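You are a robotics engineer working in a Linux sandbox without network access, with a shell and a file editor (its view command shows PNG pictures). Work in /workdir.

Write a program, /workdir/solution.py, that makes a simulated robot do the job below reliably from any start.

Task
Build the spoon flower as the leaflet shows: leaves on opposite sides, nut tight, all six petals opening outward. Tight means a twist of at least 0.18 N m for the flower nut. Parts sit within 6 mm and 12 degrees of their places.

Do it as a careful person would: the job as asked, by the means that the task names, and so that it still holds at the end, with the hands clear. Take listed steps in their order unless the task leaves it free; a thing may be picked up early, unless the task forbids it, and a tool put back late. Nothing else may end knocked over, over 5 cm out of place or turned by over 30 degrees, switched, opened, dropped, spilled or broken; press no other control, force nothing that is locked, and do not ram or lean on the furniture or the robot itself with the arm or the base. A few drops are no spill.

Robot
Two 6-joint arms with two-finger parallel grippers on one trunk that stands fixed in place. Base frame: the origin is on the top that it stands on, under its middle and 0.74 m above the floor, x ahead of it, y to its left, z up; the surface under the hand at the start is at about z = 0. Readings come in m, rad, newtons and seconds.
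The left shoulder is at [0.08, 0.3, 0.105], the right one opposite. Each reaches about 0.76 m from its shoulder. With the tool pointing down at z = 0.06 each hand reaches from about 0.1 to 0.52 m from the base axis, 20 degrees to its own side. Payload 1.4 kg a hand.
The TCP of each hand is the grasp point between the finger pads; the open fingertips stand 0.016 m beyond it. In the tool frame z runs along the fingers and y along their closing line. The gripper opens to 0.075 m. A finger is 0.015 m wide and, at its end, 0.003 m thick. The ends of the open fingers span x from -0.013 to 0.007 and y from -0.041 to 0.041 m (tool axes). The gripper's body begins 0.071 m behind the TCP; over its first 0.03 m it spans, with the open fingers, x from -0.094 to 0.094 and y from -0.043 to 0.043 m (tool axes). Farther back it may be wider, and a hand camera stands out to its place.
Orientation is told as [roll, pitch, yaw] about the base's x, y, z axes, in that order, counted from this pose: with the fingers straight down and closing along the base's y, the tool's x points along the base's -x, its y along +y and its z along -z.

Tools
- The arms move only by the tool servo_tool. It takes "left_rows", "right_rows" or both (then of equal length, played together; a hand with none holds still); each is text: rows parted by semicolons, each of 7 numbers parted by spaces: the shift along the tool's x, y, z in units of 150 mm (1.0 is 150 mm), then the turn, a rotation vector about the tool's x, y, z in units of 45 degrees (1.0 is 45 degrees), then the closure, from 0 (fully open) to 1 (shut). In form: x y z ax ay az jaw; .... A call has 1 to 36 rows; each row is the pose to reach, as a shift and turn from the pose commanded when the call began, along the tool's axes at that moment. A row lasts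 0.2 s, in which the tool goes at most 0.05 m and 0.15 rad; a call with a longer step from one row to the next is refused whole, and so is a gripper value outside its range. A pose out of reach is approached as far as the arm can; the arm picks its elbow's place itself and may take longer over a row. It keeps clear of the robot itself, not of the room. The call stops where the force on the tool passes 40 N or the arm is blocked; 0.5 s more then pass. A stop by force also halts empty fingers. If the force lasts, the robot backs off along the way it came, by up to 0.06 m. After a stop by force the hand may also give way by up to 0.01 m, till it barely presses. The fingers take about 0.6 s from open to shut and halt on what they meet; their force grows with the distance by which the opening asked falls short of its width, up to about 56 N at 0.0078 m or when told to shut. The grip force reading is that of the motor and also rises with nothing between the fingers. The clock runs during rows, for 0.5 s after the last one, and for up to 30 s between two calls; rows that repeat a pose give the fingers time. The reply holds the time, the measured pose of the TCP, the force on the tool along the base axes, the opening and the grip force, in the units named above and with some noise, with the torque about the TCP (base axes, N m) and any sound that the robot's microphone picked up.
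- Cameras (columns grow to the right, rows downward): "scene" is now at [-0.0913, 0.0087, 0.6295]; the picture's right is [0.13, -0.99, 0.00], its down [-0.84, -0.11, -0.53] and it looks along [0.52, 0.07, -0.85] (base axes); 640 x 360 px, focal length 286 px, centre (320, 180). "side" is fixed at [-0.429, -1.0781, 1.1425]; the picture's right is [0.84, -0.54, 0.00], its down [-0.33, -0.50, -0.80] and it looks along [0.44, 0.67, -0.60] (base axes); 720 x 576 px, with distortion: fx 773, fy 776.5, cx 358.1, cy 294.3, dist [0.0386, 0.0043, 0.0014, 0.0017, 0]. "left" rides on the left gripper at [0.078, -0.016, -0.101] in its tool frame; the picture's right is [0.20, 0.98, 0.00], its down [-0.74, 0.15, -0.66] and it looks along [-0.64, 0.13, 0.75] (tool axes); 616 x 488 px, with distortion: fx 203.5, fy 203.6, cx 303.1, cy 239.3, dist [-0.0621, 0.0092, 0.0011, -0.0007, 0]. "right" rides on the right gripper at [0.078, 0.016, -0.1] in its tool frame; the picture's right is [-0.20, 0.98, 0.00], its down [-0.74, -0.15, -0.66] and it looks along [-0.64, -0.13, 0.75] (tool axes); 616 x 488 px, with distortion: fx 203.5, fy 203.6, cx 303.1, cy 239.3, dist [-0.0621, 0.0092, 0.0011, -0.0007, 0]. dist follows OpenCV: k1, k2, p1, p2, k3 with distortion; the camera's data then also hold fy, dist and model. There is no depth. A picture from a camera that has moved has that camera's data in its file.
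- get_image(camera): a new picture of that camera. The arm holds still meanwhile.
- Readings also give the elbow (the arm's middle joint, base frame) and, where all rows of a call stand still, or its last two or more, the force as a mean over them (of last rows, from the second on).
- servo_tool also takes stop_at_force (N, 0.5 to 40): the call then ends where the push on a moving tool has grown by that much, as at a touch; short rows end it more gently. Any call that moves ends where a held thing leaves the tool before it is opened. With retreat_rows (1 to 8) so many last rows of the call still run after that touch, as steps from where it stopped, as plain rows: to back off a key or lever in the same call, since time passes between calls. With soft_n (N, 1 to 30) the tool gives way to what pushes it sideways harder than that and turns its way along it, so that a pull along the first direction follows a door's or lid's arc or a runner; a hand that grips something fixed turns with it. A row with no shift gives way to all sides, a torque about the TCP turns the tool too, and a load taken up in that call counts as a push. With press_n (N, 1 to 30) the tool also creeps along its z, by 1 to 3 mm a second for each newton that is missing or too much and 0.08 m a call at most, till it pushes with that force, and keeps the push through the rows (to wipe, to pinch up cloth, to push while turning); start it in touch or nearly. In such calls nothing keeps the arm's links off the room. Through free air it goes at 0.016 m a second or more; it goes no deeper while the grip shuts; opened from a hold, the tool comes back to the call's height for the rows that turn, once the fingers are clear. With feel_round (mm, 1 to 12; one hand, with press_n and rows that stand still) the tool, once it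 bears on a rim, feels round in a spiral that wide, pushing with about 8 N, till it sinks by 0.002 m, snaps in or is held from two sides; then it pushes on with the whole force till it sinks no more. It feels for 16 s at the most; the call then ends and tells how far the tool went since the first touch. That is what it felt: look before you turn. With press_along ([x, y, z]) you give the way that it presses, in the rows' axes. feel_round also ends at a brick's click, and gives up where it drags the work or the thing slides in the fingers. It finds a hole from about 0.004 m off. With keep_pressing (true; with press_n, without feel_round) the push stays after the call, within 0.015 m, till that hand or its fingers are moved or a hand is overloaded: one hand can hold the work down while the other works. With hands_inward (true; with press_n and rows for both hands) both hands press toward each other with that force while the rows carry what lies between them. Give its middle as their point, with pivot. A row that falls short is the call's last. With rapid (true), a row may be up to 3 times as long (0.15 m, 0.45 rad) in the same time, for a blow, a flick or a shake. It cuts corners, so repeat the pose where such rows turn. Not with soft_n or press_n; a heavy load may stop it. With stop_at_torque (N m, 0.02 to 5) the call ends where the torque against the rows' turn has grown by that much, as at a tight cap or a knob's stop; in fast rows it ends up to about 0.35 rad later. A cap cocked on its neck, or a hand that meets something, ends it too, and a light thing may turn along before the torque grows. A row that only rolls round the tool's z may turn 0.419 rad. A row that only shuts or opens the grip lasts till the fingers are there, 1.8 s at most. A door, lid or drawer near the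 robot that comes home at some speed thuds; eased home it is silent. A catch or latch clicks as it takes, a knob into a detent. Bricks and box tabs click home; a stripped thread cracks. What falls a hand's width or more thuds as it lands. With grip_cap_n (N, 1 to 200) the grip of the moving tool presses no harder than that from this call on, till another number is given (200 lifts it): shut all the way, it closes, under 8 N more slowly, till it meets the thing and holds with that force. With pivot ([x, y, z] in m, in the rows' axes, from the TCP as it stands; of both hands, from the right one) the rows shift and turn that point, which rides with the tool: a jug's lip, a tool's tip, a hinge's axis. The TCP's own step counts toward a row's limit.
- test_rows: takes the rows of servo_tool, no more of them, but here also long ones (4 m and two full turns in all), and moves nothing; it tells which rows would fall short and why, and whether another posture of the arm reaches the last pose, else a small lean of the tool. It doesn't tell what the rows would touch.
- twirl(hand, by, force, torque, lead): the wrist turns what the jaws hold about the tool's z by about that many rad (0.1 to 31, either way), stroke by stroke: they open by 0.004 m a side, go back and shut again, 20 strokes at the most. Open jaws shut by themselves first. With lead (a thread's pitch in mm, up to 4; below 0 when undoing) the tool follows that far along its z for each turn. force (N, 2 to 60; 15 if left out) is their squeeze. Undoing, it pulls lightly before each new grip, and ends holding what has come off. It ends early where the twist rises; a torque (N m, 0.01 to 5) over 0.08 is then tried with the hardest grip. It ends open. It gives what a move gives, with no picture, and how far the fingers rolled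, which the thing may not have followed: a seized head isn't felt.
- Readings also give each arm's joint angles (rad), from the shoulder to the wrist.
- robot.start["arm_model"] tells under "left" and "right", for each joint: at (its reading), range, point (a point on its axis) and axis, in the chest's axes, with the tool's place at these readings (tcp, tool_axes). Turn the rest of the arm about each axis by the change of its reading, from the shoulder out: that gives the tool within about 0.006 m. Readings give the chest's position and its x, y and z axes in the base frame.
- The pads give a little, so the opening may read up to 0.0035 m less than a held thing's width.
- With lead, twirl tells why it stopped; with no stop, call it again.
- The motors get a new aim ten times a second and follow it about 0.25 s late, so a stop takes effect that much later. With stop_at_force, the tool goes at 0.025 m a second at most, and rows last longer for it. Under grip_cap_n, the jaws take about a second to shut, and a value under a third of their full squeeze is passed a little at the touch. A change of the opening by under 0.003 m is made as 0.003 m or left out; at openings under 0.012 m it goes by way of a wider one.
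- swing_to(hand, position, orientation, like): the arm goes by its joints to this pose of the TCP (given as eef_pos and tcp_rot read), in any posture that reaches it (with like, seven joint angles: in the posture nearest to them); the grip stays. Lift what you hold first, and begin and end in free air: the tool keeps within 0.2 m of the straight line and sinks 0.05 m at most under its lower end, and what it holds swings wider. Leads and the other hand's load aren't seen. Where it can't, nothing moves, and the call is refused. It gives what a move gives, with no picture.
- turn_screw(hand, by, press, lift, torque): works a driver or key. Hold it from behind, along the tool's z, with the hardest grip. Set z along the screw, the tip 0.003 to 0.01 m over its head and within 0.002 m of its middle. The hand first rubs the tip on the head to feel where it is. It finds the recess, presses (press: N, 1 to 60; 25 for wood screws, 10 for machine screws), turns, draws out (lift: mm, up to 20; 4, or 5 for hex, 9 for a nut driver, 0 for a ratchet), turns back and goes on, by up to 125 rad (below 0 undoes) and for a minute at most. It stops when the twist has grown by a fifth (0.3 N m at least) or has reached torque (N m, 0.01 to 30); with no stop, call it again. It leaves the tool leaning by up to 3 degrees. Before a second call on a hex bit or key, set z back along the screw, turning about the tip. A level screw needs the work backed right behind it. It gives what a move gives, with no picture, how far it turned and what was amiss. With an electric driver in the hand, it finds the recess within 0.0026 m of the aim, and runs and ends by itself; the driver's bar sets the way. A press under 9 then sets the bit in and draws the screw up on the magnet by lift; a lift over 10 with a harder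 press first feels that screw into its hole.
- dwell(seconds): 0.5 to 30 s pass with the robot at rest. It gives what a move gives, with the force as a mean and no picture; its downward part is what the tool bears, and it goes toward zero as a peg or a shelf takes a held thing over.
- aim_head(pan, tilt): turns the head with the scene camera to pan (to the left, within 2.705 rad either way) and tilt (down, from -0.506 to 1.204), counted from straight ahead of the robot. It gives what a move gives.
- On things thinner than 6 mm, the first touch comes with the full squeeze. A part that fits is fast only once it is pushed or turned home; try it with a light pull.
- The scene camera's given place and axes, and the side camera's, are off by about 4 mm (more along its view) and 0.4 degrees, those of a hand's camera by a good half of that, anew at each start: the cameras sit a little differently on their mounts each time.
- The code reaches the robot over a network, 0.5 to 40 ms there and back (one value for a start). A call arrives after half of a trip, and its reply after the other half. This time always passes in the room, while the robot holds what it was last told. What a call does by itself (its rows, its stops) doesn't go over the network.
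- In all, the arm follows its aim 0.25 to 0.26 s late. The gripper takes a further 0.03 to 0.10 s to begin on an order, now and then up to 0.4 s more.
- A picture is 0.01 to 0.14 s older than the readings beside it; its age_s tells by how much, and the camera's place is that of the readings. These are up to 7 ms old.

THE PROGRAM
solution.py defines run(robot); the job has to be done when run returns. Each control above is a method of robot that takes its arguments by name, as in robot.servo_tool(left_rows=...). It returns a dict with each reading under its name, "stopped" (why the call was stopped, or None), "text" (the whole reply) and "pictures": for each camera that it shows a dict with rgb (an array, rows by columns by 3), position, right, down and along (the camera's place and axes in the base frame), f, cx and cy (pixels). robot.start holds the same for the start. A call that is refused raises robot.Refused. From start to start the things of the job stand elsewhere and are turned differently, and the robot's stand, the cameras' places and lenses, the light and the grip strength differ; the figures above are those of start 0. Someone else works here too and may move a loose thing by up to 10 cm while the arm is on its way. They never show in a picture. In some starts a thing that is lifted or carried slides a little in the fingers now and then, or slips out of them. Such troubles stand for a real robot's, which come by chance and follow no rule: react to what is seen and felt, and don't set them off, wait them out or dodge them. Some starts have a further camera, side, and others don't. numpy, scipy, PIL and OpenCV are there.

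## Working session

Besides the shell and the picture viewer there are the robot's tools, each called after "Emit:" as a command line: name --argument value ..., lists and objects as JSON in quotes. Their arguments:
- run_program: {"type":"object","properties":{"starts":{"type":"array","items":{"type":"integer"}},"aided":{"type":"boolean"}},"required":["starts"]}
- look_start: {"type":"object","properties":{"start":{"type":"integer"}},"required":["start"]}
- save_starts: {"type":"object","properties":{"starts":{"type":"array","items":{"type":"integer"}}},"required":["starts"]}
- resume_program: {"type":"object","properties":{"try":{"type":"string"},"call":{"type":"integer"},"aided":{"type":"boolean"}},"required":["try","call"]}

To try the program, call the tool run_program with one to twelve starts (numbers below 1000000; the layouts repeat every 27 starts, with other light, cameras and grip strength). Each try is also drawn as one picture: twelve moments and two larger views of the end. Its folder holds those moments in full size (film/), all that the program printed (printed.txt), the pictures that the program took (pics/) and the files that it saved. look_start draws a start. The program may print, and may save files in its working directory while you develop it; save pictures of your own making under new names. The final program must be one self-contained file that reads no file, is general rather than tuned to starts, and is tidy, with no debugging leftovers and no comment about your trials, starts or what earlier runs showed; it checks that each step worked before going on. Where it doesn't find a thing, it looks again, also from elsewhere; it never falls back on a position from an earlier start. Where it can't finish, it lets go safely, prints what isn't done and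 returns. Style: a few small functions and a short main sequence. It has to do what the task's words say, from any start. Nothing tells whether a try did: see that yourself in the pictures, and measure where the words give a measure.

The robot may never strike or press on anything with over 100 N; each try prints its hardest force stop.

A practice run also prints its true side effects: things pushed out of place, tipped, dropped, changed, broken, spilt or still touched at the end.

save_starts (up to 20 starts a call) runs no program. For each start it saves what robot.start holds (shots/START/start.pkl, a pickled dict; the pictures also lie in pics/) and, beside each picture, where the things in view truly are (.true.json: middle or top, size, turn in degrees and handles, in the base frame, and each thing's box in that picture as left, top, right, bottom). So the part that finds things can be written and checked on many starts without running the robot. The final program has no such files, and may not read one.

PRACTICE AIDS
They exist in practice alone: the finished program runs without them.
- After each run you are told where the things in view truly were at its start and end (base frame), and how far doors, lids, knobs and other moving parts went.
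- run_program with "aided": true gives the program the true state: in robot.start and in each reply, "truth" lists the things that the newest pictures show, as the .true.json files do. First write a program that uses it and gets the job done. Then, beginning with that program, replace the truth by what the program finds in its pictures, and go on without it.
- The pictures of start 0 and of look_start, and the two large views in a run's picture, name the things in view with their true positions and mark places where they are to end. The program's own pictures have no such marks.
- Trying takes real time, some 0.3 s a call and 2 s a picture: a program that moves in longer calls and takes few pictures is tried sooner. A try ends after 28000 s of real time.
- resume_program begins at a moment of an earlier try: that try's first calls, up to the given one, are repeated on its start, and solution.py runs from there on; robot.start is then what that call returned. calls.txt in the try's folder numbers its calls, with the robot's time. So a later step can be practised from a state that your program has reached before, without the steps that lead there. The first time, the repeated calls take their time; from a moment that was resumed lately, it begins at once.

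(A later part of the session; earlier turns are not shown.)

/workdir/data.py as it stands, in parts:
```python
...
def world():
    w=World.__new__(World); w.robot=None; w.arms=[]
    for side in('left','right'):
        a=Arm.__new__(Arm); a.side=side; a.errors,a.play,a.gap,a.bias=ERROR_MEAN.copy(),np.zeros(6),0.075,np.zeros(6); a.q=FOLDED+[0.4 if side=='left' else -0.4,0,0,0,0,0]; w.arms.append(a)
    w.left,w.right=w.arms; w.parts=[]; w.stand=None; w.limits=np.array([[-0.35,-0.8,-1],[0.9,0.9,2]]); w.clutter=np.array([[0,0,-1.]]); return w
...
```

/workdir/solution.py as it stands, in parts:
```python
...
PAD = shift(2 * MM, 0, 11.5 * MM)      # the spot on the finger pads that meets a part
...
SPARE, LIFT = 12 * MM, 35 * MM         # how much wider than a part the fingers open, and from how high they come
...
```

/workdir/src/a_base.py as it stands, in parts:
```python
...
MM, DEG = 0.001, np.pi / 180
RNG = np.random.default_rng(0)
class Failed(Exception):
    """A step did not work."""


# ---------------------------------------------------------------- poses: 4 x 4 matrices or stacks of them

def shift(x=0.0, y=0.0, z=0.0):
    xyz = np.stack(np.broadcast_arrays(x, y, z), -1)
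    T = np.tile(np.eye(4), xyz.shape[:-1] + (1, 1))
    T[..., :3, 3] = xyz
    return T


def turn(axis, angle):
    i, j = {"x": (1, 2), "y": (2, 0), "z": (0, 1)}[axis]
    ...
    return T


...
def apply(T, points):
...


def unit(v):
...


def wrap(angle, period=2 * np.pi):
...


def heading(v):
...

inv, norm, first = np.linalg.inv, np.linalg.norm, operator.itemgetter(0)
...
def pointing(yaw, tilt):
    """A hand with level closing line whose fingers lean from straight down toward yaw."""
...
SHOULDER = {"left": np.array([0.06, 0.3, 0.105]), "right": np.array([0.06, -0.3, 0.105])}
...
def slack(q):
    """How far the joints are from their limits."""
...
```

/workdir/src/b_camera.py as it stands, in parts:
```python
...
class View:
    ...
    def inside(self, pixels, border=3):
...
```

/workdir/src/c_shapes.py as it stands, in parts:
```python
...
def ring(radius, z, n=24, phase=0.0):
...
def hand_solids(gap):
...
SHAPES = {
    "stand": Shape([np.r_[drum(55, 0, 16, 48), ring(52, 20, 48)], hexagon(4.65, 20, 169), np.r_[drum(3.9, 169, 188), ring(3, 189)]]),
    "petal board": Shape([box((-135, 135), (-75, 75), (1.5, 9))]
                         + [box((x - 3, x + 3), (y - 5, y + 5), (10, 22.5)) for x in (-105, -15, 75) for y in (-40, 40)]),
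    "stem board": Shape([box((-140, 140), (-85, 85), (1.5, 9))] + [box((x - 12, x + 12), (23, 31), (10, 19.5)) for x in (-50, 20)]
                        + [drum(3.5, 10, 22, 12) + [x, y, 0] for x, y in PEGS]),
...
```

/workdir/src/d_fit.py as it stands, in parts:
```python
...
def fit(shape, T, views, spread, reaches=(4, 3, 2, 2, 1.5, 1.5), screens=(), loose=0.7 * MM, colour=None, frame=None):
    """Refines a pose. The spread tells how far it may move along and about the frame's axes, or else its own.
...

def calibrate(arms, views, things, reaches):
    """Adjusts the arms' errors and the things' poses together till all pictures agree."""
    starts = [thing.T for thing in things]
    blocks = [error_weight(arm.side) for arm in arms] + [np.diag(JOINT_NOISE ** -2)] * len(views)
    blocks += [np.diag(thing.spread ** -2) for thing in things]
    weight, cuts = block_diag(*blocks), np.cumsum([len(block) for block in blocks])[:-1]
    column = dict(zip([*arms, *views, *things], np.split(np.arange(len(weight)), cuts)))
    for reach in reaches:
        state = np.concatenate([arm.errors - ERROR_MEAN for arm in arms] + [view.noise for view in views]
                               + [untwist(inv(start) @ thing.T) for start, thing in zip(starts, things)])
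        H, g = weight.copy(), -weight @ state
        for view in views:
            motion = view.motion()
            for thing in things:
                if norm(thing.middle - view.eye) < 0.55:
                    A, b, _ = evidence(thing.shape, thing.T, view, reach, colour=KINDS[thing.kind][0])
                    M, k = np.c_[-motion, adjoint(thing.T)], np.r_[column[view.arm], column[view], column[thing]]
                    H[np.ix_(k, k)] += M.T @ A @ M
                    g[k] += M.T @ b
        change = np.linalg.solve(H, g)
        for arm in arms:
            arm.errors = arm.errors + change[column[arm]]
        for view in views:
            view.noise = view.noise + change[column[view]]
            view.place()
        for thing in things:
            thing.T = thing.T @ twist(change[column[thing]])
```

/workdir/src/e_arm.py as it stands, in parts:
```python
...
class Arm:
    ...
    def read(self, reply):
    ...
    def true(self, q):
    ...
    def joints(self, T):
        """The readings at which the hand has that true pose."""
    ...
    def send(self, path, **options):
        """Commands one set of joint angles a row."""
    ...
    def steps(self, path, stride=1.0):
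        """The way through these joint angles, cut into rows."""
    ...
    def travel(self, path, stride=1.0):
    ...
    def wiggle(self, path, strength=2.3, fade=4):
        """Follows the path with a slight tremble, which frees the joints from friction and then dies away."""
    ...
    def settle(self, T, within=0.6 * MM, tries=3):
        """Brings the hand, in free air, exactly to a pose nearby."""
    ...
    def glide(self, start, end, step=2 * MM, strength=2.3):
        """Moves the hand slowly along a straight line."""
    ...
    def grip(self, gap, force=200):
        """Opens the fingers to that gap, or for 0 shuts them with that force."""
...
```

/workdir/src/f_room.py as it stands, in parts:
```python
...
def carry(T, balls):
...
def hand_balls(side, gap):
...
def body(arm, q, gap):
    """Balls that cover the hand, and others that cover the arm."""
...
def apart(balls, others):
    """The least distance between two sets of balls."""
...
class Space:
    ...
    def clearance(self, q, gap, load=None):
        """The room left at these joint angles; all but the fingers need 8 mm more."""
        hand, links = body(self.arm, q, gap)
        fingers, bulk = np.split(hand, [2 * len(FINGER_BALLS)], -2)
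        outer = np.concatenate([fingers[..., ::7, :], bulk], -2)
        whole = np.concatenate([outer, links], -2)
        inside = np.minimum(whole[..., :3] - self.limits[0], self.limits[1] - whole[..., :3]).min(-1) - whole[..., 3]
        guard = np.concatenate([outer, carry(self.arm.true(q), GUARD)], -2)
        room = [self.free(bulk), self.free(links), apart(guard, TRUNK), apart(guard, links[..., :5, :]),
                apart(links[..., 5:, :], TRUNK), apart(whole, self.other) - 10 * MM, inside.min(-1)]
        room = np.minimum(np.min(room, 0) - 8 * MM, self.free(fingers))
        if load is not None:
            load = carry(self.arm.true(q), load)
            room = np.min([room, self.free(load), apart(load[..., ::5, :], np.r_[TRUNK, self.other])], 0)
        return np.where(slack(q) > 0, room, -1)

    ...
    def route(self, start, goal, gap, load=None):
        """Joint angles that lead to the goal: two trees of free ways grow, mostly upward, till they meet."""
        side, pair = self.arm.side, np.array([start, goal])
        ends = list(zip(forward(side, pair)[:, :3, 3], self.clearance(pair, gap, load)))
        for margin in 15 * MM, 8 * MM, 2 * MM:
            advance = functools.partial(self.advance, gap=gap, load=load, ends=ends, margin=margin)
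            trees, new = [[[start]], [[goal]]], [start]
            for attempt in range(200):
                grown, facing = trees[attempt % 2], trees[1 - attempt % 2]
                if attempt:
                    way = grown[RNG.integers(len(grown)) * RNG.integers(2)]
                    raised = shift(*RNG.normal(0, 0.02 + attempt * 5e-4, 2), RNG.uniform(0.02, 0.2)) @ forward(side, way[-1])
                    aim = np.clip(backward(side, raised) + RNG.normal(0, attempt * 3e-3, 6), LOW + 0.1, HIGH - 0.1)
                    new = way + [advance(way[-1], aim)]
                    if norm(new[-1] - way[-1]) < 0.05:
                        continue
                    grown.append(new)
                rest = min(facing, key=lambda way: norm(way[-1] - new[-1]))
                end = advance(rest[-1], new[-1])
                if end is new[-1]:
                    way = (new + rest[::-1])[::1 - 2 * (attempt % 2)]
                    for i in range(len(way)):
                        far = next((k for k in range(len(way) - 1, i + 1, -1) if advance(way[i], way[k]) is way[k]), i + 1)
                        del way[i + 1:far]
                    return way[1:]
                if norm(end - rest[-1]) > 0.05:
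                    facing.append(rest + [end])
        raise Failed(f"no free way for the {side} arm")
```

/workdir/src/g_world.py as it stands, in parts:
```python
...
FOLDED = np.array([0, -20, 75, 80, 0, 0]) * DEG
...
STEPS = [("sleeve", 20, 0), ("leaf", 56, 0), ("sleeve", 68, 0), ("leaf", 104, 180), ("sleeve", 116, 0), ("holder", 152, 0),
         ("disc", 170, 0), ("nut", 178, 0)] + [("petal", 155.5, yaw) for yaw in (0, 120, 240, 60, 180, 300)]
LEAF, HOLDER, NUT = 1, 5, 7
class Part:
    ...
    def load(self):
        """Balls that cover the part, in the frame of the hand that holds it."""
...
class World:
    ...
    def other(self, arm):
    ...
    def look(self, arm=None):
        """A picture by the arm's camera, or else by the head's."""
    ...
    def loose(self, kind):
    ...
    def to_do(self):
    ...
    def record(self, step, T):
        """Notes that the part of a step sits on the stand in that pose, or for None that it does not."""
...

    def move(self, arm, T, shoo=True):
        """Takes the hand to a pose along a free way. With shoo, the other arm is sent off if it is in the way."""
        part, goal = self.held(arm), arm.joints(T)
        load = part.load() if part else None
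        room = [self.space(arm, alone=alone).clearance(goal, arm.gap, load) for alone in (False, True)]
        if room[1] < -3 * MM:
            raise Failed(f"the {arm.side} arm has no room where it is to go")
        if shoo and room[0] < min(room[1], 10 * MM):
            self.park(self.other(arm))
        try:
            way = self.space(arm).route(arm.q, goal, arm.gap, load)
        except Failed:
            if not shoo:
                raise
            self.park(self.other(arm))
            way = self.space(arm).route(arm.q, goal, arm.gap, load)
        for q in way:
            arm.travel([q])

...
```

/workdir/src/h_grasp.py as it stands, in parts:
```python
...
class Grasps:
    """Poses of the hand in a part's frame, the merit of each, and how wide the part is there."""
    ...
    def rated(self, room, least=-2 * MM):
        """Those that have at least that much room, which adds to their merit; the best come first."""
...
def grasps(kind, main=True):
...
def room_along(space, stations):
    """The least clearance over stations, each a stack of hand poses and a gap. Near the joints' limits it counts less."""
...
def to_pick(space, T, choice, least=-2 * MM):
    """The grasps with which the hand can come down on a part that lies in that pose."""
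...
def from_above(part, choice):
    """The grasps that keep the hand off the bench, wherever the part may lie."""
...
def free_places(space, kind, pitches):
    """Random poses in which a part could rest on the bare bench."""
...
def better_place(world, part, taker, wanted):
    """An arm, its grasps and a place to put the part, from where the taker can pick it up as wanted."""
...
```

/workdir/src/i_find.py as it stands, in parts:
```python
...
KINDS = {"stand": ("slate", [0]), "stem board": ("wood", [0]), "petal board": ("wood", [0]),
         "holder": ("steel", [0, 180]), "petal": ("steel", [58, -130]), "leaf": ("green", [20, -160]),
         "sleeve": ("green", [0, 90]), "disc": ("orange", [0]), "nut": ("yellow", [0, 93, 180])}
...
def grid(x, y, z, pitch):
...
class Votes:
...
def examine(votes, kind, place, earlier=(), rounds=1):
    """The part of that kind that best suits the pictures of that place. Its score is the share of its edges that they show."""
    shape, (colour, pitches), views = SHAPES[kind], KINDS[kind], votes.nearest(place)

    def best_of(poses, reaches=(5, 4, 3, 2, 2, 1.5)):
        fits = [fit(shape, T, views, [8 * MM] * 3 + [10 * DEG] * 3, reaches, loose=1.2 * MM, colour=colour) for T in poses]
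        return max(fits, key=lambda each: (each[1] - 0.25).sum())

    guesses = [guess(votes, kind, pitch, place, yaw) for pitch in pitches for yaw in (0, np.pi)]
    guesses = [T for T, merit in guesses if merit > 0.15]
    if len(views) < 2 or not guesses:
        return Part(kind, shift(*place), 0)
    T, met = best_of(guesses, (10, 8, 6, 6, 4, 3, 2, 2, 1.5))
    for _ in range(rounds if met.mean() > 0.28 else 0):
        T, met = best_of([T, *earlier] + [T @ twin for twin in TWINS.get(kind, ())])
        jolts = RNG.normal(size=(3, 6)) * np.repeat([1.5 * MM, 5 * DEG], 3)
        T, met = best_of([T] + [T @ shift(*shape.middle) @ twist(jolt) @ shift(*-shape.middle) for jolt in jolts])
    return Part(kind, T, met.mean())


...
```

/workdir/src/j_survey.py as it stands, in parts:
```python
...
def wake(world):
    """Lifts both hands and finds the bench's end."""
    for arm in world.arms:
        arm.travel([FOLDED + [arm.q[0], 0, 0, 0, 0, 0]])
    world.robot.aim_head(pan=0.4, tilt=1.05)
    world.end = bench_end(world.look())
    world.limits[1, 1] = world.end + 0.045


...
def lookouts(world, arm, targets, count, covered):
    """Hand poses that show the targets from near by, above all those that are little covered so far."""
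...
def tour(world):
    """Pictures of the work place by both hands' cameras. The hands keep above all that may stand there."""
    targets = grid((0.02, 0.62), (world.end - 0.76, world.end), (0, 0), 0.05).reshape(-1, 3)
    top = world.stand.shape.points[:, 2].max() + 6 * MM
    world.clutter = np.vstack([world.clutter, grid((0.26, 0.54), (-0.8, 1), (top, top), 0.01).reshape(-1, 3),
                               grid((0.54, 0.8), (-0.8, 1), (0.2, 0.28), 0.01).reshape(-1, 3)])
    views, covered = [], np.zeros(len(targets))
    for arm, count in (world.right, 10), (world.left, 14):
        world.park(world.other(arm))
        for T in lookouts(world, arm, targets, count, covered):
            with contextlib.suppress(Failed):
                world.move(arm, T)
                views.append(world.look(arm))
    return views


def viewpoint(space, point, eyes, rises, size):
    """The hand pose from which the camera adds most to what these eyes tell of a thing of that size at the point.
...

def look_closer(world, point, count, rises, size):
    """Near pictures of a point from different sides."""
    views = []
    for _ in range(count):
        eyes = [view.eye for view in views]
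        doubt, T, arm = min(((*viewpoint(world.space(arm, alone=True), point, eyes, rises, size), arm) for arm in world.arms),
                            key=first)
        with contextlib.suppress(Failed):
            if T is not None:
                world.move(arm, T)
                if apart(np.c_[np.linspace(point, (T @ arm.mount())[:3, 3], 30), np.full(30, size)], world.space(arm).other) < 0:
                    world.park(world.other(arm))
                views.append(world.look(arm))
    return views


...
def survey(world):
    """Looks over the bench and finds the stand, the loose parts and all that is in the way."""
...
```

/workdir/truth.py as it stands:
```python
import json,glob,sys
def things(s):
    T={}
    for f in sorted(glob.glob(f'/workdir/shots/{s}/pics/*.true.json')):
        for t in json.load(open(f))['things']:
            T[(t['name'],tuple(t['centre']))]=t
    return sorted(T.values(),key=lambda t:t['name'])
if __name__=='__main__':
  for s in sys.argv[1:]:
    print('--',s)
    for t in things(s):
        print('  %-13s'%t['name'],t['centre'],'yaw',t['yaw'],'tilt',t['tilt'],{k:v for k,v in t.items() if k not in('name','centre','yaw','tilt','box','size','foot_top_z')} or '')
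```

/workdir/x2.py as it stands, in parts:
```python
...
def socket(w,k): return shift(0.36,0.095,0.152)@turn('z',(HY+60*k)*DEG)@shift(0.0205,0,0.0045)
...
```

```bash
cd /workdir; python3 - <<'EOF'
def sub(p,old,new,count=1):
    s=open(p).read(); assert old in s,(p,old); open(p,'w').write(s.replace(old,new,count))
def between(p,a,b,new):
    s=open(p).read(); i=s.index(a); j=s.index(b,i) if b else len(s); open(p,'w').write(s[:i]+new+s[j:])
between('src/g_world.py','    def move',None,'''    def follow(self, arm, goal):
        """Takes the arm to these joint angles along a free way."""
        part = self.held(arm)
        for q in self.space(arm).route(arm.q, goal, arm.gap, part and part.load()):
            arm.travel([q])

    def make_room(self, arm, poses):
        """Sends the other arm off if it is in the way of these hand poses."""
        q, part = arm.joints(poses), self.held(arm)
        with_it, alone = (self.space(arm, alone=alone).clearance(q, arm.gap, part and part.load()) for alone in (False, True))
        if (with_it < np.minimum(alone, 10 * MM)).any():
            self.park(self.other(arm))

    def move(self, arm, T):
        """Takes the hand to a pose, if need be after sending the other arm off."""
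        self.make_room(arm, T)
        try:
            self.follow(arm, arm.joints(T))
        except Blocked:
            self.park(self.other(arm))
            self.follow(arm, arm.joints(T))

    def park(self, arm):
        """Folds the arm up, turned away from the other one."""
        folded = FOLDED + np.outer([25, 10, 0, -10], [DEG if arm is self.left else -DEG, 0, 0, 0, 0, 0])
        self.follow(arm, folded[np.minimum(self.space(arm).clearance(folded, arm.gap), 0.02).argmax()])
''')
sub('src/a_base.py','''    """A step did not work."""
''','''    """A step did not work."""


class Blocked(Failed):
    """There is no free way."""
''')
sub('src/f_room.py','raise Failed(f"no free way','raise Blocked(f"no free way')
sub('src/f_room.py','''        for margin in 15 * MM, 8 * MM, 2 * MM:
''','''        for margin in (15 * MM, 8 * MM, 2 * MM) if ends[1][1] > -8 * MM else ():
''')
sub('src/f_room.py','apart(whole, self.other) - 10 * MM, inside.min(-1)]','apart(whole, self.other) - 2 * MM, inside.min(-1)]')
sub('src/j_survey.py','''    top = world.stand''','''    for arm in world.arms:
        world.park(arm)
    top = world.stand''')
sub('src/j_survey.py','''    for arm, count in (world.right, 10), (world.left, 14):
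        world.park(world.other(arm))
        for T in lookouts(world, arm, targets, count, covered):
            with contextlib.suppress(Failed):
                world.move(arm, T)
                views.append(world.look(arm))
''','''    for arm, count in (world.right, 10), (world.left, 14):
        for T in lookouts(world, arm, targets, count, covered):
            with contextlib.suppress(Failed):
                world.move(arm, T)
                views.append(world.look(arm))
        world.park(arm)
''')
sub('src/d_fit.py','''def calibrate(''','''def best_fit(shape, starts, views, spread, *more, **options):
    """The best of the fits from several poses."""
    return max((fit(shape, T, views, spread, *more, **options) for T in starts), key=lambda each: (each[1] - 0.25).sum())


def calibrate(''')
between('src/i_find.py','    def best_of','    guesses =','''    def best_of(poses, reaches=(5, 4, 3, 2, 2, 1.5)):
        return best_fit(shape, poses, views, [8 * MM] * 3 + [10 * DEG] * 3, reaches, loose=1.2 * MM, colour=colour)

''')
EOF
cat > src/k_pick.py <<'EOF'
# ---------------------------------------------------------------- picking parts up

FORCE, UP, BACK = 40, shift(z=LIFT), shift(z=-LIFT)


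def check_hold(arm, part):
    if not -4.5 * MM < arm.gap - part.width < 2.5 * MM:
        raise Failed(f"the {part.kind} is not in the {arm.side} hand as it should be")


def close_on(world, arm, part, pose, width):
    """From close by, looks whether the part is still there, and shuts the hand on it in that pose."""
    start, giver = arm.pose, part.arm
    arm.settle(start, 1.5 * MM)
    screens = [(hand_solids(giver.gap), giver.pose)] if giver else []
    spread = [3 * MM] * 3 + [3 * DEG] * 3 if giver else [4 * MM, 4 * MM, 1.5 * MM, 1e-4, 1e-4, 8 * DEG]
    views, frame = [world.look(arm)], shift(*part.middle)
    T, met = max((fit(part.shape, part.T, views, spread, reaches + (4, 3, 2, 2, 1.5), screens, frame=frame)
                  for reaches in ((), (14, 8))), key=lambda each: each[1].mean())
    if met.mean() < 0.25:
        raise Failed(f"the {part.kind} is no longer where it was")
    goal = T @ pose
    near = shift(*unit((start - part.T @ pose)[:3, 3]) * 9 * MM) @ goal
    arm.glide(start, near, 4 * MM)
    arm.settle(near, 1.2 * MM, 5)
    arm.glide(near, goal)
    if norm((arm.pose - goal)[:3, 3]) > 2 * MM:
        arm.settle(goal, 2 * MM, 4)
    x, _, z = (inv(arm.pose) @ goal)[:3, 3]
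    arm.grip(0, FORCE)
    part.arm, part.hold, part.width = arm, shift(x, 0, z) @ inv(pose), width
    check_hold(arm, part)


def take(world, arm, part, choice):
    """Picks a part off the bench with the best of these grasps."""
    goal = part.T @ choice.poses[0]
    arm.grip(choice.width + SPARE)
    world.make_room(arm, goal)
    world.move(arm, UP @ goal)
    arm.settle(UP @ goal, 1.5 * MM)
    close_on(world, arm, part, choice.poses[0], choice.width)
    arm.glide(arm.pose, shift(z=0.045) @ goal, 8 * MM)
    check_hold(arm, part)


def put(world, arm, place):
    """Sets the part that the arm holds down in that pose."""
    part = world.held(arm)
    goal = shift(z=0.5 * MM) @ place @ inv(part.hold)
    world.make_room(arm, goal)
    world.move(arm, UP @ goal)
    arm.settle(UP @ goal, 1.5 * MM)
    arm.glide(UP @ goal, goal, 3 * MM)
    part.arm, part.T = None, shift(*(arm.pose - goal)[:2, 3]) @ place
    arm.grip(part.width + SPARE)
    arm.glide(goal, UP @ goal, 8 * MM)


def pick_up(world, arm, part, wanted):
    """Picks a part up with one of the wanted grasps; if need be, it is first put in a better place."""
    for _ in range(3):
        choice = to_pick(world.space(arm, [part], alone=True), part.T, wanted, MM)
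        if len(choice.poses):
            return take(world, arm, part, choice)
        helper, choice, place = better_place(world, part, arm, wanted)
        take(world, helper, part, choice)
        put(world, helper, place)
    raise Failed(f"the {part.kind} cannot be picked up as it has to be")


def beside(pose, width, wanted):
    """The wanted grasps that the left hand can take while the right one holds the part in that pose."""
    left = carry(wanted.poses, hand_balls("left", wanted.width + SPARE))
    return wanted.rated(apart(left, carry(pose, hand_balls("right", width + SPARE))) - 3 * MM, 0)


def meeting(world, part, wanted):
    """The pose in which the right hand is to hold the part out, and the grasp with which the left one takes it."""
    wanted, count = beside(inv(part.hold), part.width, wanted), 60000
    T = shift(*RNG.uniform([0.12, -0.3, 0.08], [0.45, 0.3, 0.35], (count, 3)).T)
    T[:, :3, :3] = Rotation.random(count, RNG).as_matrix()
    which = RNG.integers(len(wanted.poses), size=count)
    hands = [(world.right, T @ inv(part.hold), part.width + SPARE), (world.left, T @ wanted.poses[which], wanted.width + SPARE)]
    good = np.flatnonzero(np.min([slack(arm.joints(poses)) for arm, poses, _ in hands], 0) > 12 * DEG)[:300]
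    room, bodies = [], []
    for arm, poses, gap in hands:
        stations = [(poses[good], gap), (poses[good] @ BACK, gap)]
        room.append(room_along(world.space(arm, [part], alone=True), stations))
        bodies.append(np.concatenate([each for poses, _ in stations for each in body(arm, arm.joints(poses), gap)], 1))
    bodies = [balls[:, balls[0, :, 3] > 0.012] for balls in bodies] if len(good) else bodies
    room = np.min(room + [apart(*bodies) - 10 * MM], 0)
    if room.max(initial=-1) < 2 * MM:
        raise Failed(f"no room to hand the {part.kind} over")
    best = good[(np.minimum(room, 12 * MM) + wanted.merit[which[good]] - T[good, 2, 3] / 50 - (room < 2 * MM)).argmax()]
    return T[best], wanted.poses[which[best]]


def hand_over(world, part, wanted):
    """Passes a part from the right hand to the left one."""
    left, right = world.arms
    T, pose = meeting(world, part, wanted)
    left.grip(wanted.width + SPARE)
    giving, gap = T @ inv(part.hold), part.width + SPARE
    world.move(right, giving)
    right.settle(giving, 1.5 * MM)
    part.T = right.pose @ part.hold
    world.follow(left, left.joints(part.T @ pose @ BACK))
    left.settle(part.T @ pose @ BACK, 1.5 * MM)
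    close_on(world, left, part, pose, wanted.width)
    right.grip(gap)
    right.glide(giving, giving @ BACK, 6 * MM)


def fetch(world, kind, wanted):
    """Gets the handiest part of that kind into the left hand, held as wanted."""
    plans = []
    for part in world.loose(kind):
        arm, choice = world.left, from_above(part, wanted)
        if not len(choice.poses):
            arm, choice = world.right, from_above(part, grasps(kind, False))
            fitting = np.array([beside(pose, choice.width, wanted).best for pose in choice.poses])
            choice = choice.rated(fitting - fitting.max(initial=-1) + 4 * MM, 0)
        if len(choice.poses):
            spaces = {each: world.space(each, [part], alone=True) for each in world.arms}
            movable = max(to_pick(space, part.T, grasps(kind)).best for space in spaces.values())
            plans.append((max(to_pick(spaces[arm], part.T, choice, MM).best, movable - 0.05, -1), part, arm, choice))
    if not plans:
        raise Failed(f"there is no {kind} that can be taken")
    _, part, arm, choice = max(plans, key=first)
    pick_up(world, arm, part, choice)
    if arm is world.right:
        hand_over(world, part, wanted)
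    return part


def put_away(world, arm):
    """Sets down what the arm still holds, wherever there is room."""
    part = world.held(arm)
    space, held = world.space(arm, alone=True), Grasps(inv(part.hold)[None], np.zeros(1), part.width)
    for place in free_places(space, part.kind, KINDS[part.kind][1]):
        if to_pick(space, place, held, 1.5 * MM).best > -1:
            return put(world, arm, place)
    raise Failed(f"no place for the {part.kind}")
EOF
cat > src/l_mount.py <<'EOF'
# ---------------------------------------------------------------- mounting parts

STEM_TOP, SOCKET_TOP, NUT_CATCHES = 189 * MM, 170 * MM, 184 * MM
TURNS = {"sleeve": 18, "leaf": 1, "holder": 6, "disc": 18, "nut": 18, "petal": 1}    # in how many ways each part fits
STROKE = 90 * DEG


def at_height(world, T, height):
    """The same poses at that height over the stand's foot."""
    return shift(z=world.stand.T[2, 3] + height - T[..., 2, 3]) @ T


def rim_of(world, kind, seat):
    """The pose in which a part first meets the stem or its socket."""
    return at_height(world, seat, SOCKET_TOP if kind == "petal" else STEM_TOP)


def release_gap(kind, width):
    return width + (SPARE / 2 if kind == "petal" else SPARE)


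def room_to_mount(world, space, kind, seats, poses, width):
    """The clearance with which the hand can bring the part to each seat in each grasp, and let go."""
    low = at_height(world, seats, np.maximum(seats[:, 2, 3] - world.stand.T[2, 3], 0.145))[:, None]
    above, gap = shift(z=12 * MM) @ rim_of(world, kind, seats)[:, None], release_gap(kind, width)
    stations = [(low @ poses, gap), (above @ poses, width)] + [(low @ poses @ shift(z=-back), gap) for back in (LIFT / 3, LIFT)]
    if kind == "nut":
        stations += [(shift(z=rise) @ low @ turn("z", -part * STROKE) @ poses, gap) for part in (0.5, 1) for rise in (0, 8 * MM)]
    return room_along(space, stations)


def register(world, view, spot, screens):
    """Shifts the view so that it shows the flower around that spot where it is known to be."""
    stand = world.stand
    piece = stand.shape.near(apply(inv(stand.T), spot)[0], 0.05)
    T, met = max((fit(piece, stand.T, [view], [2 * MM] * 3 + [1e-5] * 3, reaches + (3, 2, 2, 1.5), screens, loose=1e-5)
                  for reaches in ((), (8,))), key=lambda each: each[1].mean())
    view.T = stand.T @ inv(T) @ view.T
    return met.mean()


def lookout_posts(world, part, spot):
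    """Poses of the right hand from which it sees, across the left camera's view, the spot where the part is to go in."""
    space, posts = world.space(world.right), []
    eye = (world.left.pose @ world.left.mount())[:3, 3]
    for _ in range(2 if part.kind == "petal" else 1):
        T = viewpoint(space, spot, [eye], (0.05, 0.6), 8 * MM)[1]
        if T is not None:
            posts.append(T)
            eye = (T @ world.right.mount())[:3, 3]
    return posts


def measure(world, part, posts):
    """Finds the held part's pose against the flower in the same pictures, and from it how the hand holds it."""
    left, right = world.arms
    views = [world.look(left)]
    for post in posts:
        with contextlib.suppress(Blocked):
            if norm(right.pose - post) > 0.1:
                world.follow(right, right.joints(post))
            views.append(world.look(right))
    posts.reverse()
    pad, T, hand = left.pose @ PAD, left.pose @ part.hold, (hand_solids(left.gap), left.pose)
    seen = [register(world, view, T[:3, 3], [hand, (part.shape.solids, T)]) for view in views]
    screens, spread = [hand, (world.stand.shape.solids, world.stand.T)], [2 * MM] * 3 + [1.5 * DEG, 5 * DEG, 1.5 * DEG]
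    options = dict(screens=screens, loose=0.25 * MM, frame=pad)
    T, met = fit(part.shape, T, views, spread, (5, 4, 3, 2, 2, 1.5, 1.5), **options)
    if met.mean() < 0.5:
        slid = [pad @ turn("y", angle * DEG) @ inv(pad) @ T for angle in (-24, -12, 0, 12, 24)]
        T, met = best_fit(part.shape, [T] + [fit(part.shape, S, views, spread, (16, 10), **options)[0] for S in slid],
                          views, spread, (5, 4, 3, 2, 2, 1.5, 1.5), **options)
    if max(seen) < 0.3 or met.mean() < 0.3:
        raise Failed(f"the {part.kind} and the flower are not seen where they should be")
    part.hold = inv(left.pose) @ T
    return T


def enter(world, part, seat):
    """Lines the held part up over the stem or its socket, by sight, and starts it in."""
    arm, rim = world.left, rim_of(world, part.kind, seat)
    world.move(arm, shift(z=12 * MM) @ rim @ inv(part.hold))
    arm.settle(shift(z=10 * MM) @ rim @ inv(part.hold))
    posts = lookout_posts(world, part, rim[:3, 3] + [0, 0, 5 * MM])
    measure(world, part, posts)
    for offset in np.r_[np.zeros((2, 3)), ring(0.8 * MM, 0, 4), ring(1.4 * MM, 0, 4, np.pi / 4)]:
        above = shift(z=4 * MM) @ rim @ shift(*offset)
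        for _ in range(4):
            arm.settle(above @ inv(part.hold), 0.4 * MM, 4)
            if norm((measure(world, part, posts) - above)[:2, 3]) < (0.45 if part.kind == "petal" else 0.7) * MM:
                break
        top = above @ inv(part.hold)
        arm.glide(top, shift(z=-10 * MM) @ top, 1.2 * MM)
        if measure(world, part, posts)[2, 3] < rim[2, 3] - 2.3 * MM:
            return
        arm.glide(shift(z=-10 * MM) @ top, shift(z=3 * MM) @ top, 3 * MM)
    raise Failed(f"the {part.kind} does not go in")


def lower(world, part, seat):
    """Takes the started part down as far as the hand has room, with a slight twist wherever it catches."""
    arm, last = world.left, world.left.pose
    end = at_height(world, seat, NUT_CATCHES) if part.kind == "nut" else seat
    parts = shift(z=np.arange((last @ part.hold - end)[2, 3], -1.5 * MM, -0.5 * MM)) @ end
    poses, gap = parts @ inv(part.hold), release_gap(part.kind, part.width)
    room = room_along(world.space(arm, alone=True), [(poses, gap), (poses @ BACK, gap)])
    count = np.logical_and.accumulate((room > 2 * MM) | (parts[:, 2, 3] > 0.145)).sum()
    world.make_room(arm, np.r_[poses[:count], poses[:count] @ BACK])
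    twists = np.array([0, 4, -4, 8, -8, 12, -12]) * DEG
    for T in parts[:count][::-18][::-1]:
        for angle in twists:
            goal = T @ turn("z", angle) @ inv(part.hold)
            arm.glide(last, goal, 1.5 * MM)
            last = goal
            if (arm.pose - goal)[2, 3] < 5 * MM:
                twists += angle
                break
        else:
            raise Failed(f"the {part.kind} sticks")
    return last


def let_go(world, part):
    """Opens the left hand and draws it back."""
    arm, pose = world.left, world.left.pose
    world.parts.remove(part)
    arm.grip(release_gap(part.kind, part.width))
    arm.glide(pose, pose @ BACK, 5 * MM)


def seen_at(world, kind, seat):
    """The pose in which a part is seen at that seat of the flower, or None. If in doubt it looks again from elsewhere."""
    shape, screens = SHAPES[kind], [(world.stand.shape.solids, world.stand.T)]
    middle, views = apply(seat, shape.middle)[0], []
    for _ in range(2):
        for view in look_closer(world, middle, 2, (0.15, 0.75), 0.035, [view.eye for view in views]):
            register(world, view, middle, [(shape.solids, seat)])
            views.append(view)
        starts = [seat @ turn("z", angle * DEG) for angle in ((-8, 0, 8) if kind in ("leaf", "holder") else (0,))]
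        T, met = best_fit(shape, starts, views, [MM, MM, 2 * MM, 2 * DEG, 2 * DEG, 6 * DEG], (5, 4, 3, 2, 2, 1.5), screens)
        if met.mean() > 0.4 and norm((T - seat)[:3, 3]) < 3.5 * MM:
            return T
    return None


def tighten(world):
    """Runs the nut down, stroke by stroke, till it takes the twist that is asked for."""
    arm, seat, choice = world.left, world.seat(NUT), grasps("nut")
    world.park(world.right)
    seats, poses = seat @ turn("z", np.arange(0, 360, 10) * DEG), choice.poses[abs(choice.poses[:, 1, 1] - 1) < 1e-6]
    part = world.held(arm)
    if part:
        start = arm.pose
        world.parts.remove(part)
    else:
        room = room_to_mount(world, world.space(arm), "nut", seats, poses, choice.width)
        i, j = np.unravel_index(room.argmax(), room.shape)
        start = at_height(world, seats[i], NUT_CATCHES) @ poses[j]
        arm.grip(choice.width + SPARE)
        world.move(arm, start @ BACK)
        arm.glide(start @ BACK, start)
    firm = False
    for stroke in range(45):
        sunk = min(stroke * 0.3 * MM, 5 * MM)
        angles = np.linspace(0, 1, 37 if firm else 16)
        arc = seat @ shift(z=-sunk - angles * MM) @ turn("z", -angles * (54 * DEG if firm else STROKE)) @ inv(seat) @ start
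        if stroke:
            arm.wiggle(arm.steps(arm.joints(shift(z=MM) @ arc[[-1, len(arc) // 2]]) if False else back, 0.8))
        arm.grip(0, 45 if firm else 20)
        try:
            arm.send(arm.joints(arc[1:]), stop_at_torque=0.22 if firm else 0.13)
        except Failed as stop:
            if firm and "torque" in str(stop):
                world.tight = True
            firm = True
        pose = arm.pose
        arm.grip(choice.width + SPARE)
        if world.tight:
            return arm.glide(pose, pose @ BACK, 5 * MM)
    raise Failed("the nut does not come tight")


def mount(world, step):
    """Fetches the part of a step and puts it on the flower."""
    kind = STEPS[step][0]
    seats = world.seat(step) @ turn("z", np.arange(TURNS[kind]) * 2 * np.pi / TURNS[kind])
    choice, space = grasps(kind), world.space(world.left, alone=True)
    wanted = choice.rated(room_to_mount(world, space, kind, seats, choice.poses, choice.width).max(0), 1.5 * MM)
    if not len(wanted.poses):
        raise Failed(f"there is no room to mount the {kind}")
    part = fetch(world, kind, wanted)
    room = room_to_mount(world, world.space(world.left, alone=True), kind, seats, inv(part.hold), part.width)[:, 0]
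    bend = abs(world.left.joints(seats @ inv(part.hold))[:, 4:]).sum(1)
    seat = seats[(np.minimum(room, 5 * MM) - bend * MM).argmax()]
    enter(world, part, seat)
    lower(world, part, seat)
    if kind == "nut":
        world.record(step, seat)
        return
    let_go(world, part)
    T = seen_at(world, kind, seat)
    if T is None:
        raise Failed(f"the {kind} is not in its place")
    world.record(step, T if kind == "petal" else seat @ turn("z", heading((inv(seat) @ T)[:3, 0])))
EOF
```

```text
(no output)
```

```bash
cd /workdir; python3 - <<'EOF'
def sub(p,old,new,count=1):
    s=open(p).read(); assert old in s,(p,old); open(p,'w').write(s.replace(old,new,count))
def between(p,a,b,new):
    s=open(p).read(); i=s.index(a); j=s.index(b,i) if b else len(s); open(p,'w').write(s[:i]+new+s[j:])
p='src/l_mount.py'
sub(p,'STEM_TOP, SOCKET_TOP, NUT_CATCHES = 189 * MM, 170 * MM, 184 * MM','STEM_TOP, SOCKET_TOP = 189 * MM, 170 * MM')
sub(p,'STROKE = 90 * DEG\n','')
sub(p,'''    if kind == "nut":
        stations += [(shift(z=rise) @ low @ turn("z", -part * STROKE) @ poses, gap) for part in (0.5, 1) for rise in (0, 8 * MM)]
''','')
between(p,'def lower(',None,'''def lower(world, part, seat):
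    """Takes the started part down as far as the hand has room, with a slight twist wherever it catches."""
    arm, last, yaw = world.left, world.left.pose, 0
    way = shift(z=np.arange((last @ part.hold - seat)[2, 3].clip(0), -1.5 * MM, -0.5 * MM)) @ seat
    poses, gap = way @ inv(part.hold), release_gap(part.kind, part.width)
    room = room_along(world.space(arm, alone=True), [(poses, gap), (poses @ BACK, gap)])
    count = np.logical_and.accumulate((room > 2 * MM) | (way[:, 2, 3] > 0.145)).sum()
    world.make_room(arm, np.r_[poses[:count], poses[:count] @ BACK])
    for T in way[:count][::-18][::-1]:
        for yaw in yaw + np.array([0, 4, -4, 8, -8, 12, -12]) * DEG:
            goal = T @ turn("z", yaw) @ inv(part.hold)
            arm.glide(last, goal, 1.5 * MM)
            last = goal
            if (arm.pose - goal)[2, 3] < 5 * MM:
                break
        else:
            raise Failed(f"the {part.kind} sticks")


def confirm(world, step, seat):
    """Looks whether the part of a step sits at that seat, if in doubt again from elsewhere, and notes what is seen."""
    kind, stand, views = STEPS[step][0], world.stand, []
    shape, middle = SHAPES[kind], apply(seat, SHAPES[kind].middle)[0]
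    starts = seat @ turn("z", np.array([-8, 0, 8] if kind in ("leaf", "holder") else [0]) * DEG)
    for _ in range(2):
        world.record(step, seat)
        fresh = look_closer(world, middle, 2, (0.15, 0.75), 0.035, [view.eye for view in views])
        world.record(step, None)
        for view in fresh:
            register(world, view, middle, [(shape.solids, seat)])
        views += fresh
        T, met = best_fit(shape, starts, views, [MM, MM, 2 * MM, 2 * DEG, 2 * DEG, 6 * DEG], (5, 4, 3, 2, 2, 1.5),
                          [(stand.shape.solids, stand.T)])
        if met.mean() > 0.4 and norm((T - seat)[:3, 3]) < 3.5 * MM:
            world.record(step, T if kind == "petal" else seat @ turn("z", heading((inv(seat) @ T)[:3, 0])))
            return True
    return False


def mount(world, step):
    """Fetches the part of a step and puts it on the flower."""
    kind, arm = STEPS[step][0], world.left
    seats = world.seat(step) @ turn("z", np.arange(TURNS[kind]) * 2 * np.pi / TURNS[kind])
    choice, space = grasps(kind), world.space(arm, alone=True)
    wanted = choice.rated(room_to_mount(world, space, kind, seats, choice.poses, choice.width).max(0), 1.5 * MM)
    if not len(wanted.poses):
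        raise Failed(f"there is no room to mount the {kind}")
    part = fetch(world, kind, wanted)
    room = room_to_mount(world, world.space(arm, alone=True), kind, seats, inv(part.hold), part.width)[:, 0]
    bend = abs(arm.joints(seats @ inv(part.hold))[:, 4:]).sum(1)
    seat = seats[(np.minimum(room, 5 * MM) - bend * MM).argmax()]
    above = shift(z=12 * MM) @ rim_of(world, kind, seat)
    world.move(arm, above @ inv(part.hold))
    try:
        enter(world, part, seat)
        lower(world, part, seat)
    except Failed:
        arm.glide(arm.pose, shift(z=(above - arm.pose @ part.hold)[2, 3]) @ arm.pose, 3 * MM)
        raise
    pose = arm.pose
    world.parts.remove(part)
    arm.grip(release_gap(kind, part.width))
    arm.glide(pose, pose @ BACK, 5 * MM)
    if not confirm(world, step, seat):
        raise Failed(f"the {kind} is not in its place")


def tighten(world):
    """Runs the nut down with a light grip, stroke by stroke, and then twists it tight with a firm one."""
    def hand(angle, sunk):
        return seat @ shift(z=-sunk) @ turn("z", start - angle) @ shift(z=19 * MM) @ pointing(0, 30 * DEG) @ inv(PAD)

    arm, seat, gap = world.left, world.seat(NUT), grasps("nut").width + SPARE
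    start = heading(apply(inv(seat), SHOULDER["left"])[0]) + np.pi + STROKE / 2
    arm.grip(gap)
    world.park(world.right)
    world.move(arm, hand(0, 0) @ BACK)
    arm.glide(hand(0, 0) @ BACK, hand(0, 0), 4 * MM)
    firm, tight = False, False
    for stroke in range(45):
        sunk = min(stroke * 0.3 * MM, NUT_RUN - MM)
        angles = np.linspace(0, 0.6 * STROKE, 37) if firm else np.linspace(0, STROKE, 16)
        arm.settle(hand(0, sunk), 1.2 * MM)
        arm.grip(0, 45 if firm else 20)
        try:
            arm.send(arm.joints(hand(angles, sunk + MM * angles / STROKE))[1:], stop_at_torque=TWIST if firm else TWIST / 2)
        except Failed as stop:
            firm, tight = True, firm and "torque" in str(stop)
        reached = wrap(heading(hand(0, 0)[:3, 1]) - heading(arm.pose[:3, 1]))
        arm.grip(gap)
        arm.wiggle(arm.joints(hand(np.linspace(reached, 0, 12), sunk)), fade=0)
        if tight:
            break
    arm.glide(hand(0, sunk), hand(0, sunk) @ BACK, 5 * MM)
    world.tight = tight and confirm(world, NUT, shift(z=-NUT_RUN) @ seat)
    holder = world.stand.T @ world.built[HOLDER]
    if not world.tight:
        world.record(NUT, seat)
        raise Failed("the nut has not come tight on its seat")
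    if not confirm(world, HOLDER, holder):
        world.record(HOLDER, holder)
''')
sub(p,'''    world.move(arm, shift(z=12 * MM) @ rim @ inv(part.hold))
''','')
sub(p,'''

def at_height''','''NUT_RUN, STROKE = 7 * MM, 90 * DEG     # how far the nut runs down the thread, and how far one stroke turns it
TWIST = 0.22                           # N m; 0.18 counts as tight


def at_height''')
sub('src/g_world.py','("nut", 178, 0)','("nut", 185, 0)')
sub('src/j_survey.py','def look_closer(world, point, count, rises, size):','def look_closer(world, point, count, rises, size, used=()):')
sub('src/j_survey.py','"""Near pictures of a point from different sides."""','"""Near pictures of a point from different sides, and from others than those already used."""')
sub('src/j_survey.py','eyes = [view.eye for view in views]\n        doubt','eyes = [view.eye for view in [*used, *views]]\n        doubt')
sub(p,', 0.035, [view.eye for view in views])',', 0.035, views)')
EOF
cat > src/m_main.py <<'EOF'
# ---------------------------------------------------------------- the job

def review(world, steps):
    """Looks which of these steps are done."""
    for step in steps:
        confirm(world, step, world.stand.T @ world.built[step] if step in world.built else world.seat(step))


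def free_hands(world):
    """Sets down what the hands still hold and draws them back."""
    for arm in world.arms:
        part = world.held(arm)
        if part and arm.gap < 1.2 * MM:
            world.parts.remove(part)
        elif part:
            put_away(world, arm)
    for arm in world.arms:
        world.park(arm)


def build(world):
    """Takes the steps that are left, in the leaflet's order."""
    for step in range(len(STEPS)):
        if step not in world.built:
            mount(world, step)
        if step == NUT and not world.tight:
            tighten(world)
    review(world, range(NUT + 1, len(STEPS) - 1))


def run(robot):
    world = World(robot)
    wake(world)
    for attempt in range(10):
        try:
            free_hands(world)
            survey(world)
            review(world, world.to_do()[:attempt > 0])
            build(world)
        except Failed as trouble:
            print(f"Trouble: {trouble}.")
        if not world.to_do():
            break
    with contextlib.suppress(Failed):
        free_hands(world)
    undone = [f"{STEPS[step][0]} (step {step + 1})" for step in world.to_do()] + ["tightening the nut"] * (not world.tight)
    print("Not done: " + ", ".join(undone) if undone else "The flower is built.")
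EOF
cat > t2.py <<'EOF'
"""offline feasibility of mounting over stand positions"""
from data import *
from truth import things
import sys
P=sorted({tuple(t['centre'][:2]) for s in range(27) for t in things(s) if t['name']=='flower stand'}); print(P)
for x,y in P[int(sys.argv[1])::2]:
    w=world(); w.built={}; w.stand=Part('stand',shift(x,y)@turn('z',-np.pi/2)); w.parts=[w.stand]; w.end=y+0.305; w.limits[1,1]=w.end+0.045; out=[]; t=time.time()
    w.clutter=grid((x+0.18,x+0.18),(y-0.25,y+0.25),(0,0.1),0.01).reshape(-1,3)
    for step,(kind,_,_) in enumerate(STEPS):
        seats = w.seat(step) @ turn("z", np.arange(TURNS[kind]) * 2 * np.pi / TURNS[kind]); c=grasps(kind)
        room=room_to_mount(w,w.space(w.left,alone=True),kind,seats,c.poses,c.width).max(0); W=c.rated(room,1.5*MM)
        al=np.arctan2(W.poses[:,0,2],-W.poses[:,2,2])/DEG if kind=='petal' else np.arccos(-W.poses[:,2,2].clip(-1,1))/DEG
        out.append(f"{kind[:2]}{len(al)}[{al.min():.0f},{al.max():.0f}]{room.max()/MM:.1f}" if len(al) else f"{kind[:2]} NONE {room.max()/MM:.1f}")
        w.record(step,shift(z=-7*MM*(kind=='nut'))@seats[0]@turn('z',-6*DEG*(kind=='holder')))
    print((x,y),' '.join(out),round(time.time()-t))
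EOF
export OMP_NUM_THREADS=1; (python3 t2.py 1 > /tmp/a.txt & python3 t2.py 0; wait; tail -n +2 /tmp/a.txt)
```

```text
[]
```

```bash
cd /workdir; python3 - <<'EOF'
from truth import things
print({t['name'] for s in range(3) for t in things(s)})
import glob; print(glob.glob('shots/0/*'),glob.glob('shots/0/pics/*'))
import json; j=json.load(open(glob.glob('shots/0/pics/*scene*.true.json')[0])); print(j.keys(), [t['name'] for t in j['things']])
EOF
```

```text
{'flower nut', 'centre disc', 'petal holder', 'spoon petal', 'spool nut', 'stem sleeve', 'shaft nut', 'roller guard', 'spoon leaf', 'petal board'}
['shots/0/start.pkl', 'shots/0/pics'] ['shots/0/pics/000_scene.png', 'shots/0/pics/000_left.json', 'shots/0/pics/000_left.png', 'shots/0/pics/000_side.true.json', 'shots/0/pics/000_scene.json', 'shots/0/pics/000_scene.true.json', 'shots/0/pics/000_right.true.json', 'shots/0/pics/000_right.png', 'shots/0/pics/000_left.true.json', 'shots/0/pics/000_side.json', 'shots/0/pics/000_right.json', 'shots/0/pics/000_side.png']
dict_keys(['time_s', 'things']) ['stem sleeve', 'stem sleeve', 'stem sleeve', 'spoon leaf', 'spoon leaf', 'petal holder', 'centre disc', 'spoon petal', 'spoon petal', 'spoon petal', 'spoon petal', 'spoon petal', 'spoon petal', 'flower nut', 'spool nut', 'petal board']
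```

```bash
cd /workdir; sed -i 's/^P=sorted.*/P=[(x,y) for y in (0.045,0.1,0.2,0.3,0.4,0.5) for x in (0.31,0.38)]/' t2.py; export OMP_NUM_THREADS=1; (python3 t2.py 1 > /tmp/a.txt & python3 t2.py 0; wait; cat /tmp/a.txt)
```

```text
(0.31, 0.045) sl222[27,90]9.9 le10[20,40]10.9 sl222[27,90]9.9 le10[20,40]10.9 sl222[27,90]9.9 ho36[20,45]10.3 di150[20,40]4.9 nu120[25,40]11.3 pe9[36,68]12.6 pe NONE -6.1 pe3[-32,-24]6.4 pe6[28,48]1.8 pe13[-76,-48]2.6 pe NONE -1000.0 9
(0.31, 0.1) sl240[27,90]9.9 le20[20,65]11.0 sl240[27,90]9.9 le17[20,60]11.0 sl240[27,90]9.9 ho36[20,45]14.0 di150[20,40]4.8 nu120[25,40]11.0 pe14[36,68]7.3 pe6[52,72]3.2 pe6[-44,-24]9.4 pe10[24,60]1.9 pe NONE -1000.0 pe NONE -1000.0 10
(0.31, 0.2) sl222[27,90]9.9 le18[25,65]10.9 sl222[27,90]9.9 le15[25,60]10.9 sl222[27,90]9.9 ho36[20,45]12.0 di150[20,40]4.8 nu120[25,40]9.1 pe NONE -1000.0 pe11[32,72]10.9 pe10[-64,-28]11.3 pe10[24,60]1.9 pe NONE -1000.0 pe NONE -1000.0 10
(0.31, 0.3) sl210[27,81]9.9 le NONE 0.5 sl210[27,81]9.9 le NONE 0.5 sl210[27,81]9.9 ho36[20,45]12.7 di150[20,40]4.9 nu120[25,40]8.3 pe NONE -1000.0 pe13[24,72]16.3 pe NONE -1000.0 pe9[28,60]1.8 pe NONE -1000.0 pe8[-64,-36]2.7 9
(0.31, 0.4) sl222[27,90]9.9 le15[25,60]10.9 sl222[27,90]9.9 le18[25,65]10.9 sl222[27,90]9.9 ho36[20,45]12.0 di150[20,40]4.9 nu120[25,40]9.1 pe NONE -1000.0 pe13[24,72]18.3 pe NONE -1000.0 pe5[44,60]1.8 pe NONE -1000.0 pe9[-60,-28]2.7 9
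(0.31, 0.5) sl240[27,90]9.9 le17[20,60]11.0 sl240[27,90]9.9 le20[20,65]11.0 sl240[27,90]9.9 ho36[20,45]14.0 di150[20,40]4.9 nu120[25,40]11.0 pe10[-68,-48]2.2 pe13[24,72]20.1 pe NONE -1000.0 pe NONE -1000.0 pe8[32,60]1.8 pe18[-92,-24]2.7 10
(0.38, 0.045) sl240[27,90]9.9 le18[25,65]11.0 sl240[27,90]9.9 le15[25,60]11.0 sl240[27,90]9.9 ho30[25,45]15.3 di120[25,40]4.8 nu90[30,40]12.2 pe7[44,68]10.0 pe6[52,72]7.5 pe6[-44,-24]11.8 pe8[32,60]1.8 pe1[-64,-64]1.6 pe NONE -1000.0 10
(0.38, 0.1) sl240[27,90]10.0 le18[25,65]11.0 sl240[27,90]10.0 le15[25,60]11.0 sl240[27,90]10.0 ho30[25,45]14.0 di150[20,40]4.8 nu120[25,40]12.1 pe9[44,68]4.9 pe9[40,72]10.4 pe15[-80,-24]19.6 pe9[28,60]1.8 pe NONE -1000.0 pe NONE 1.1 11
(0.38, 0.2) sl240[27,90]9.9 le18[25,65]10.9 sl240[27,90]9.9 le15[25,60]10.9 sl240[27,90]9.9 ho36[20,45]15.0 di150[20,40]4.9 nu120[25,40]11.4 pe NONE -1000.0 pe11[32,72]15.3 pe18[-92,-24]17.6 pe9[28,60]1.8 pe NONE -1000.0 pe22[-80,-36]2.7 10
(0.38, 0.3) sl240[27,90]9.9 le21[40,65]4.1 sl240[27,90]9.9 le21[40,65]4.1 sl240[27,90]9.9 ho36[20,45]15.6 di150[20,40]4.9 nu120[25,40]10.9 pe NONE -1000.0 pe12[28,72]18.8 pe13[-80,-32]9.2 pe9[28,60]1.8 pe NONE -1000.0 pe17[-92,-28]2.7 10
(0.38, 0.4) sl240[27,90]9.9 le15[25,60]10.9 sl240[27,90]9.9 le18[25,65]10.9 sl240[27,90]9.9 ho36[20,45]15.0 di150[20,40]4.8 nu120[25,40]11.4 pe NONE -1000.0 pe13[24,72]21.0 pe NONE -1000.0 pe7[36,60]1.8 pe NONE -21.2 pe18[-92,-24]2.7 9
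(0.38, 0.5) sl240[27,90]10.0 le15[25,60]10.9 sl240[27,90]10.0 le18[25,65]10.9 sl240[27,90]10.0 ho30[25,45]14.0 di150[20,40]4.9 nu120[25,40]12.1 pe17[-80,-44]4.0 pe12[28,72]21.0 pe NONE -1000.0 pe NONE 0.7 pe6[40,60]1.8 pe19[-96,-24]2.7 10
```

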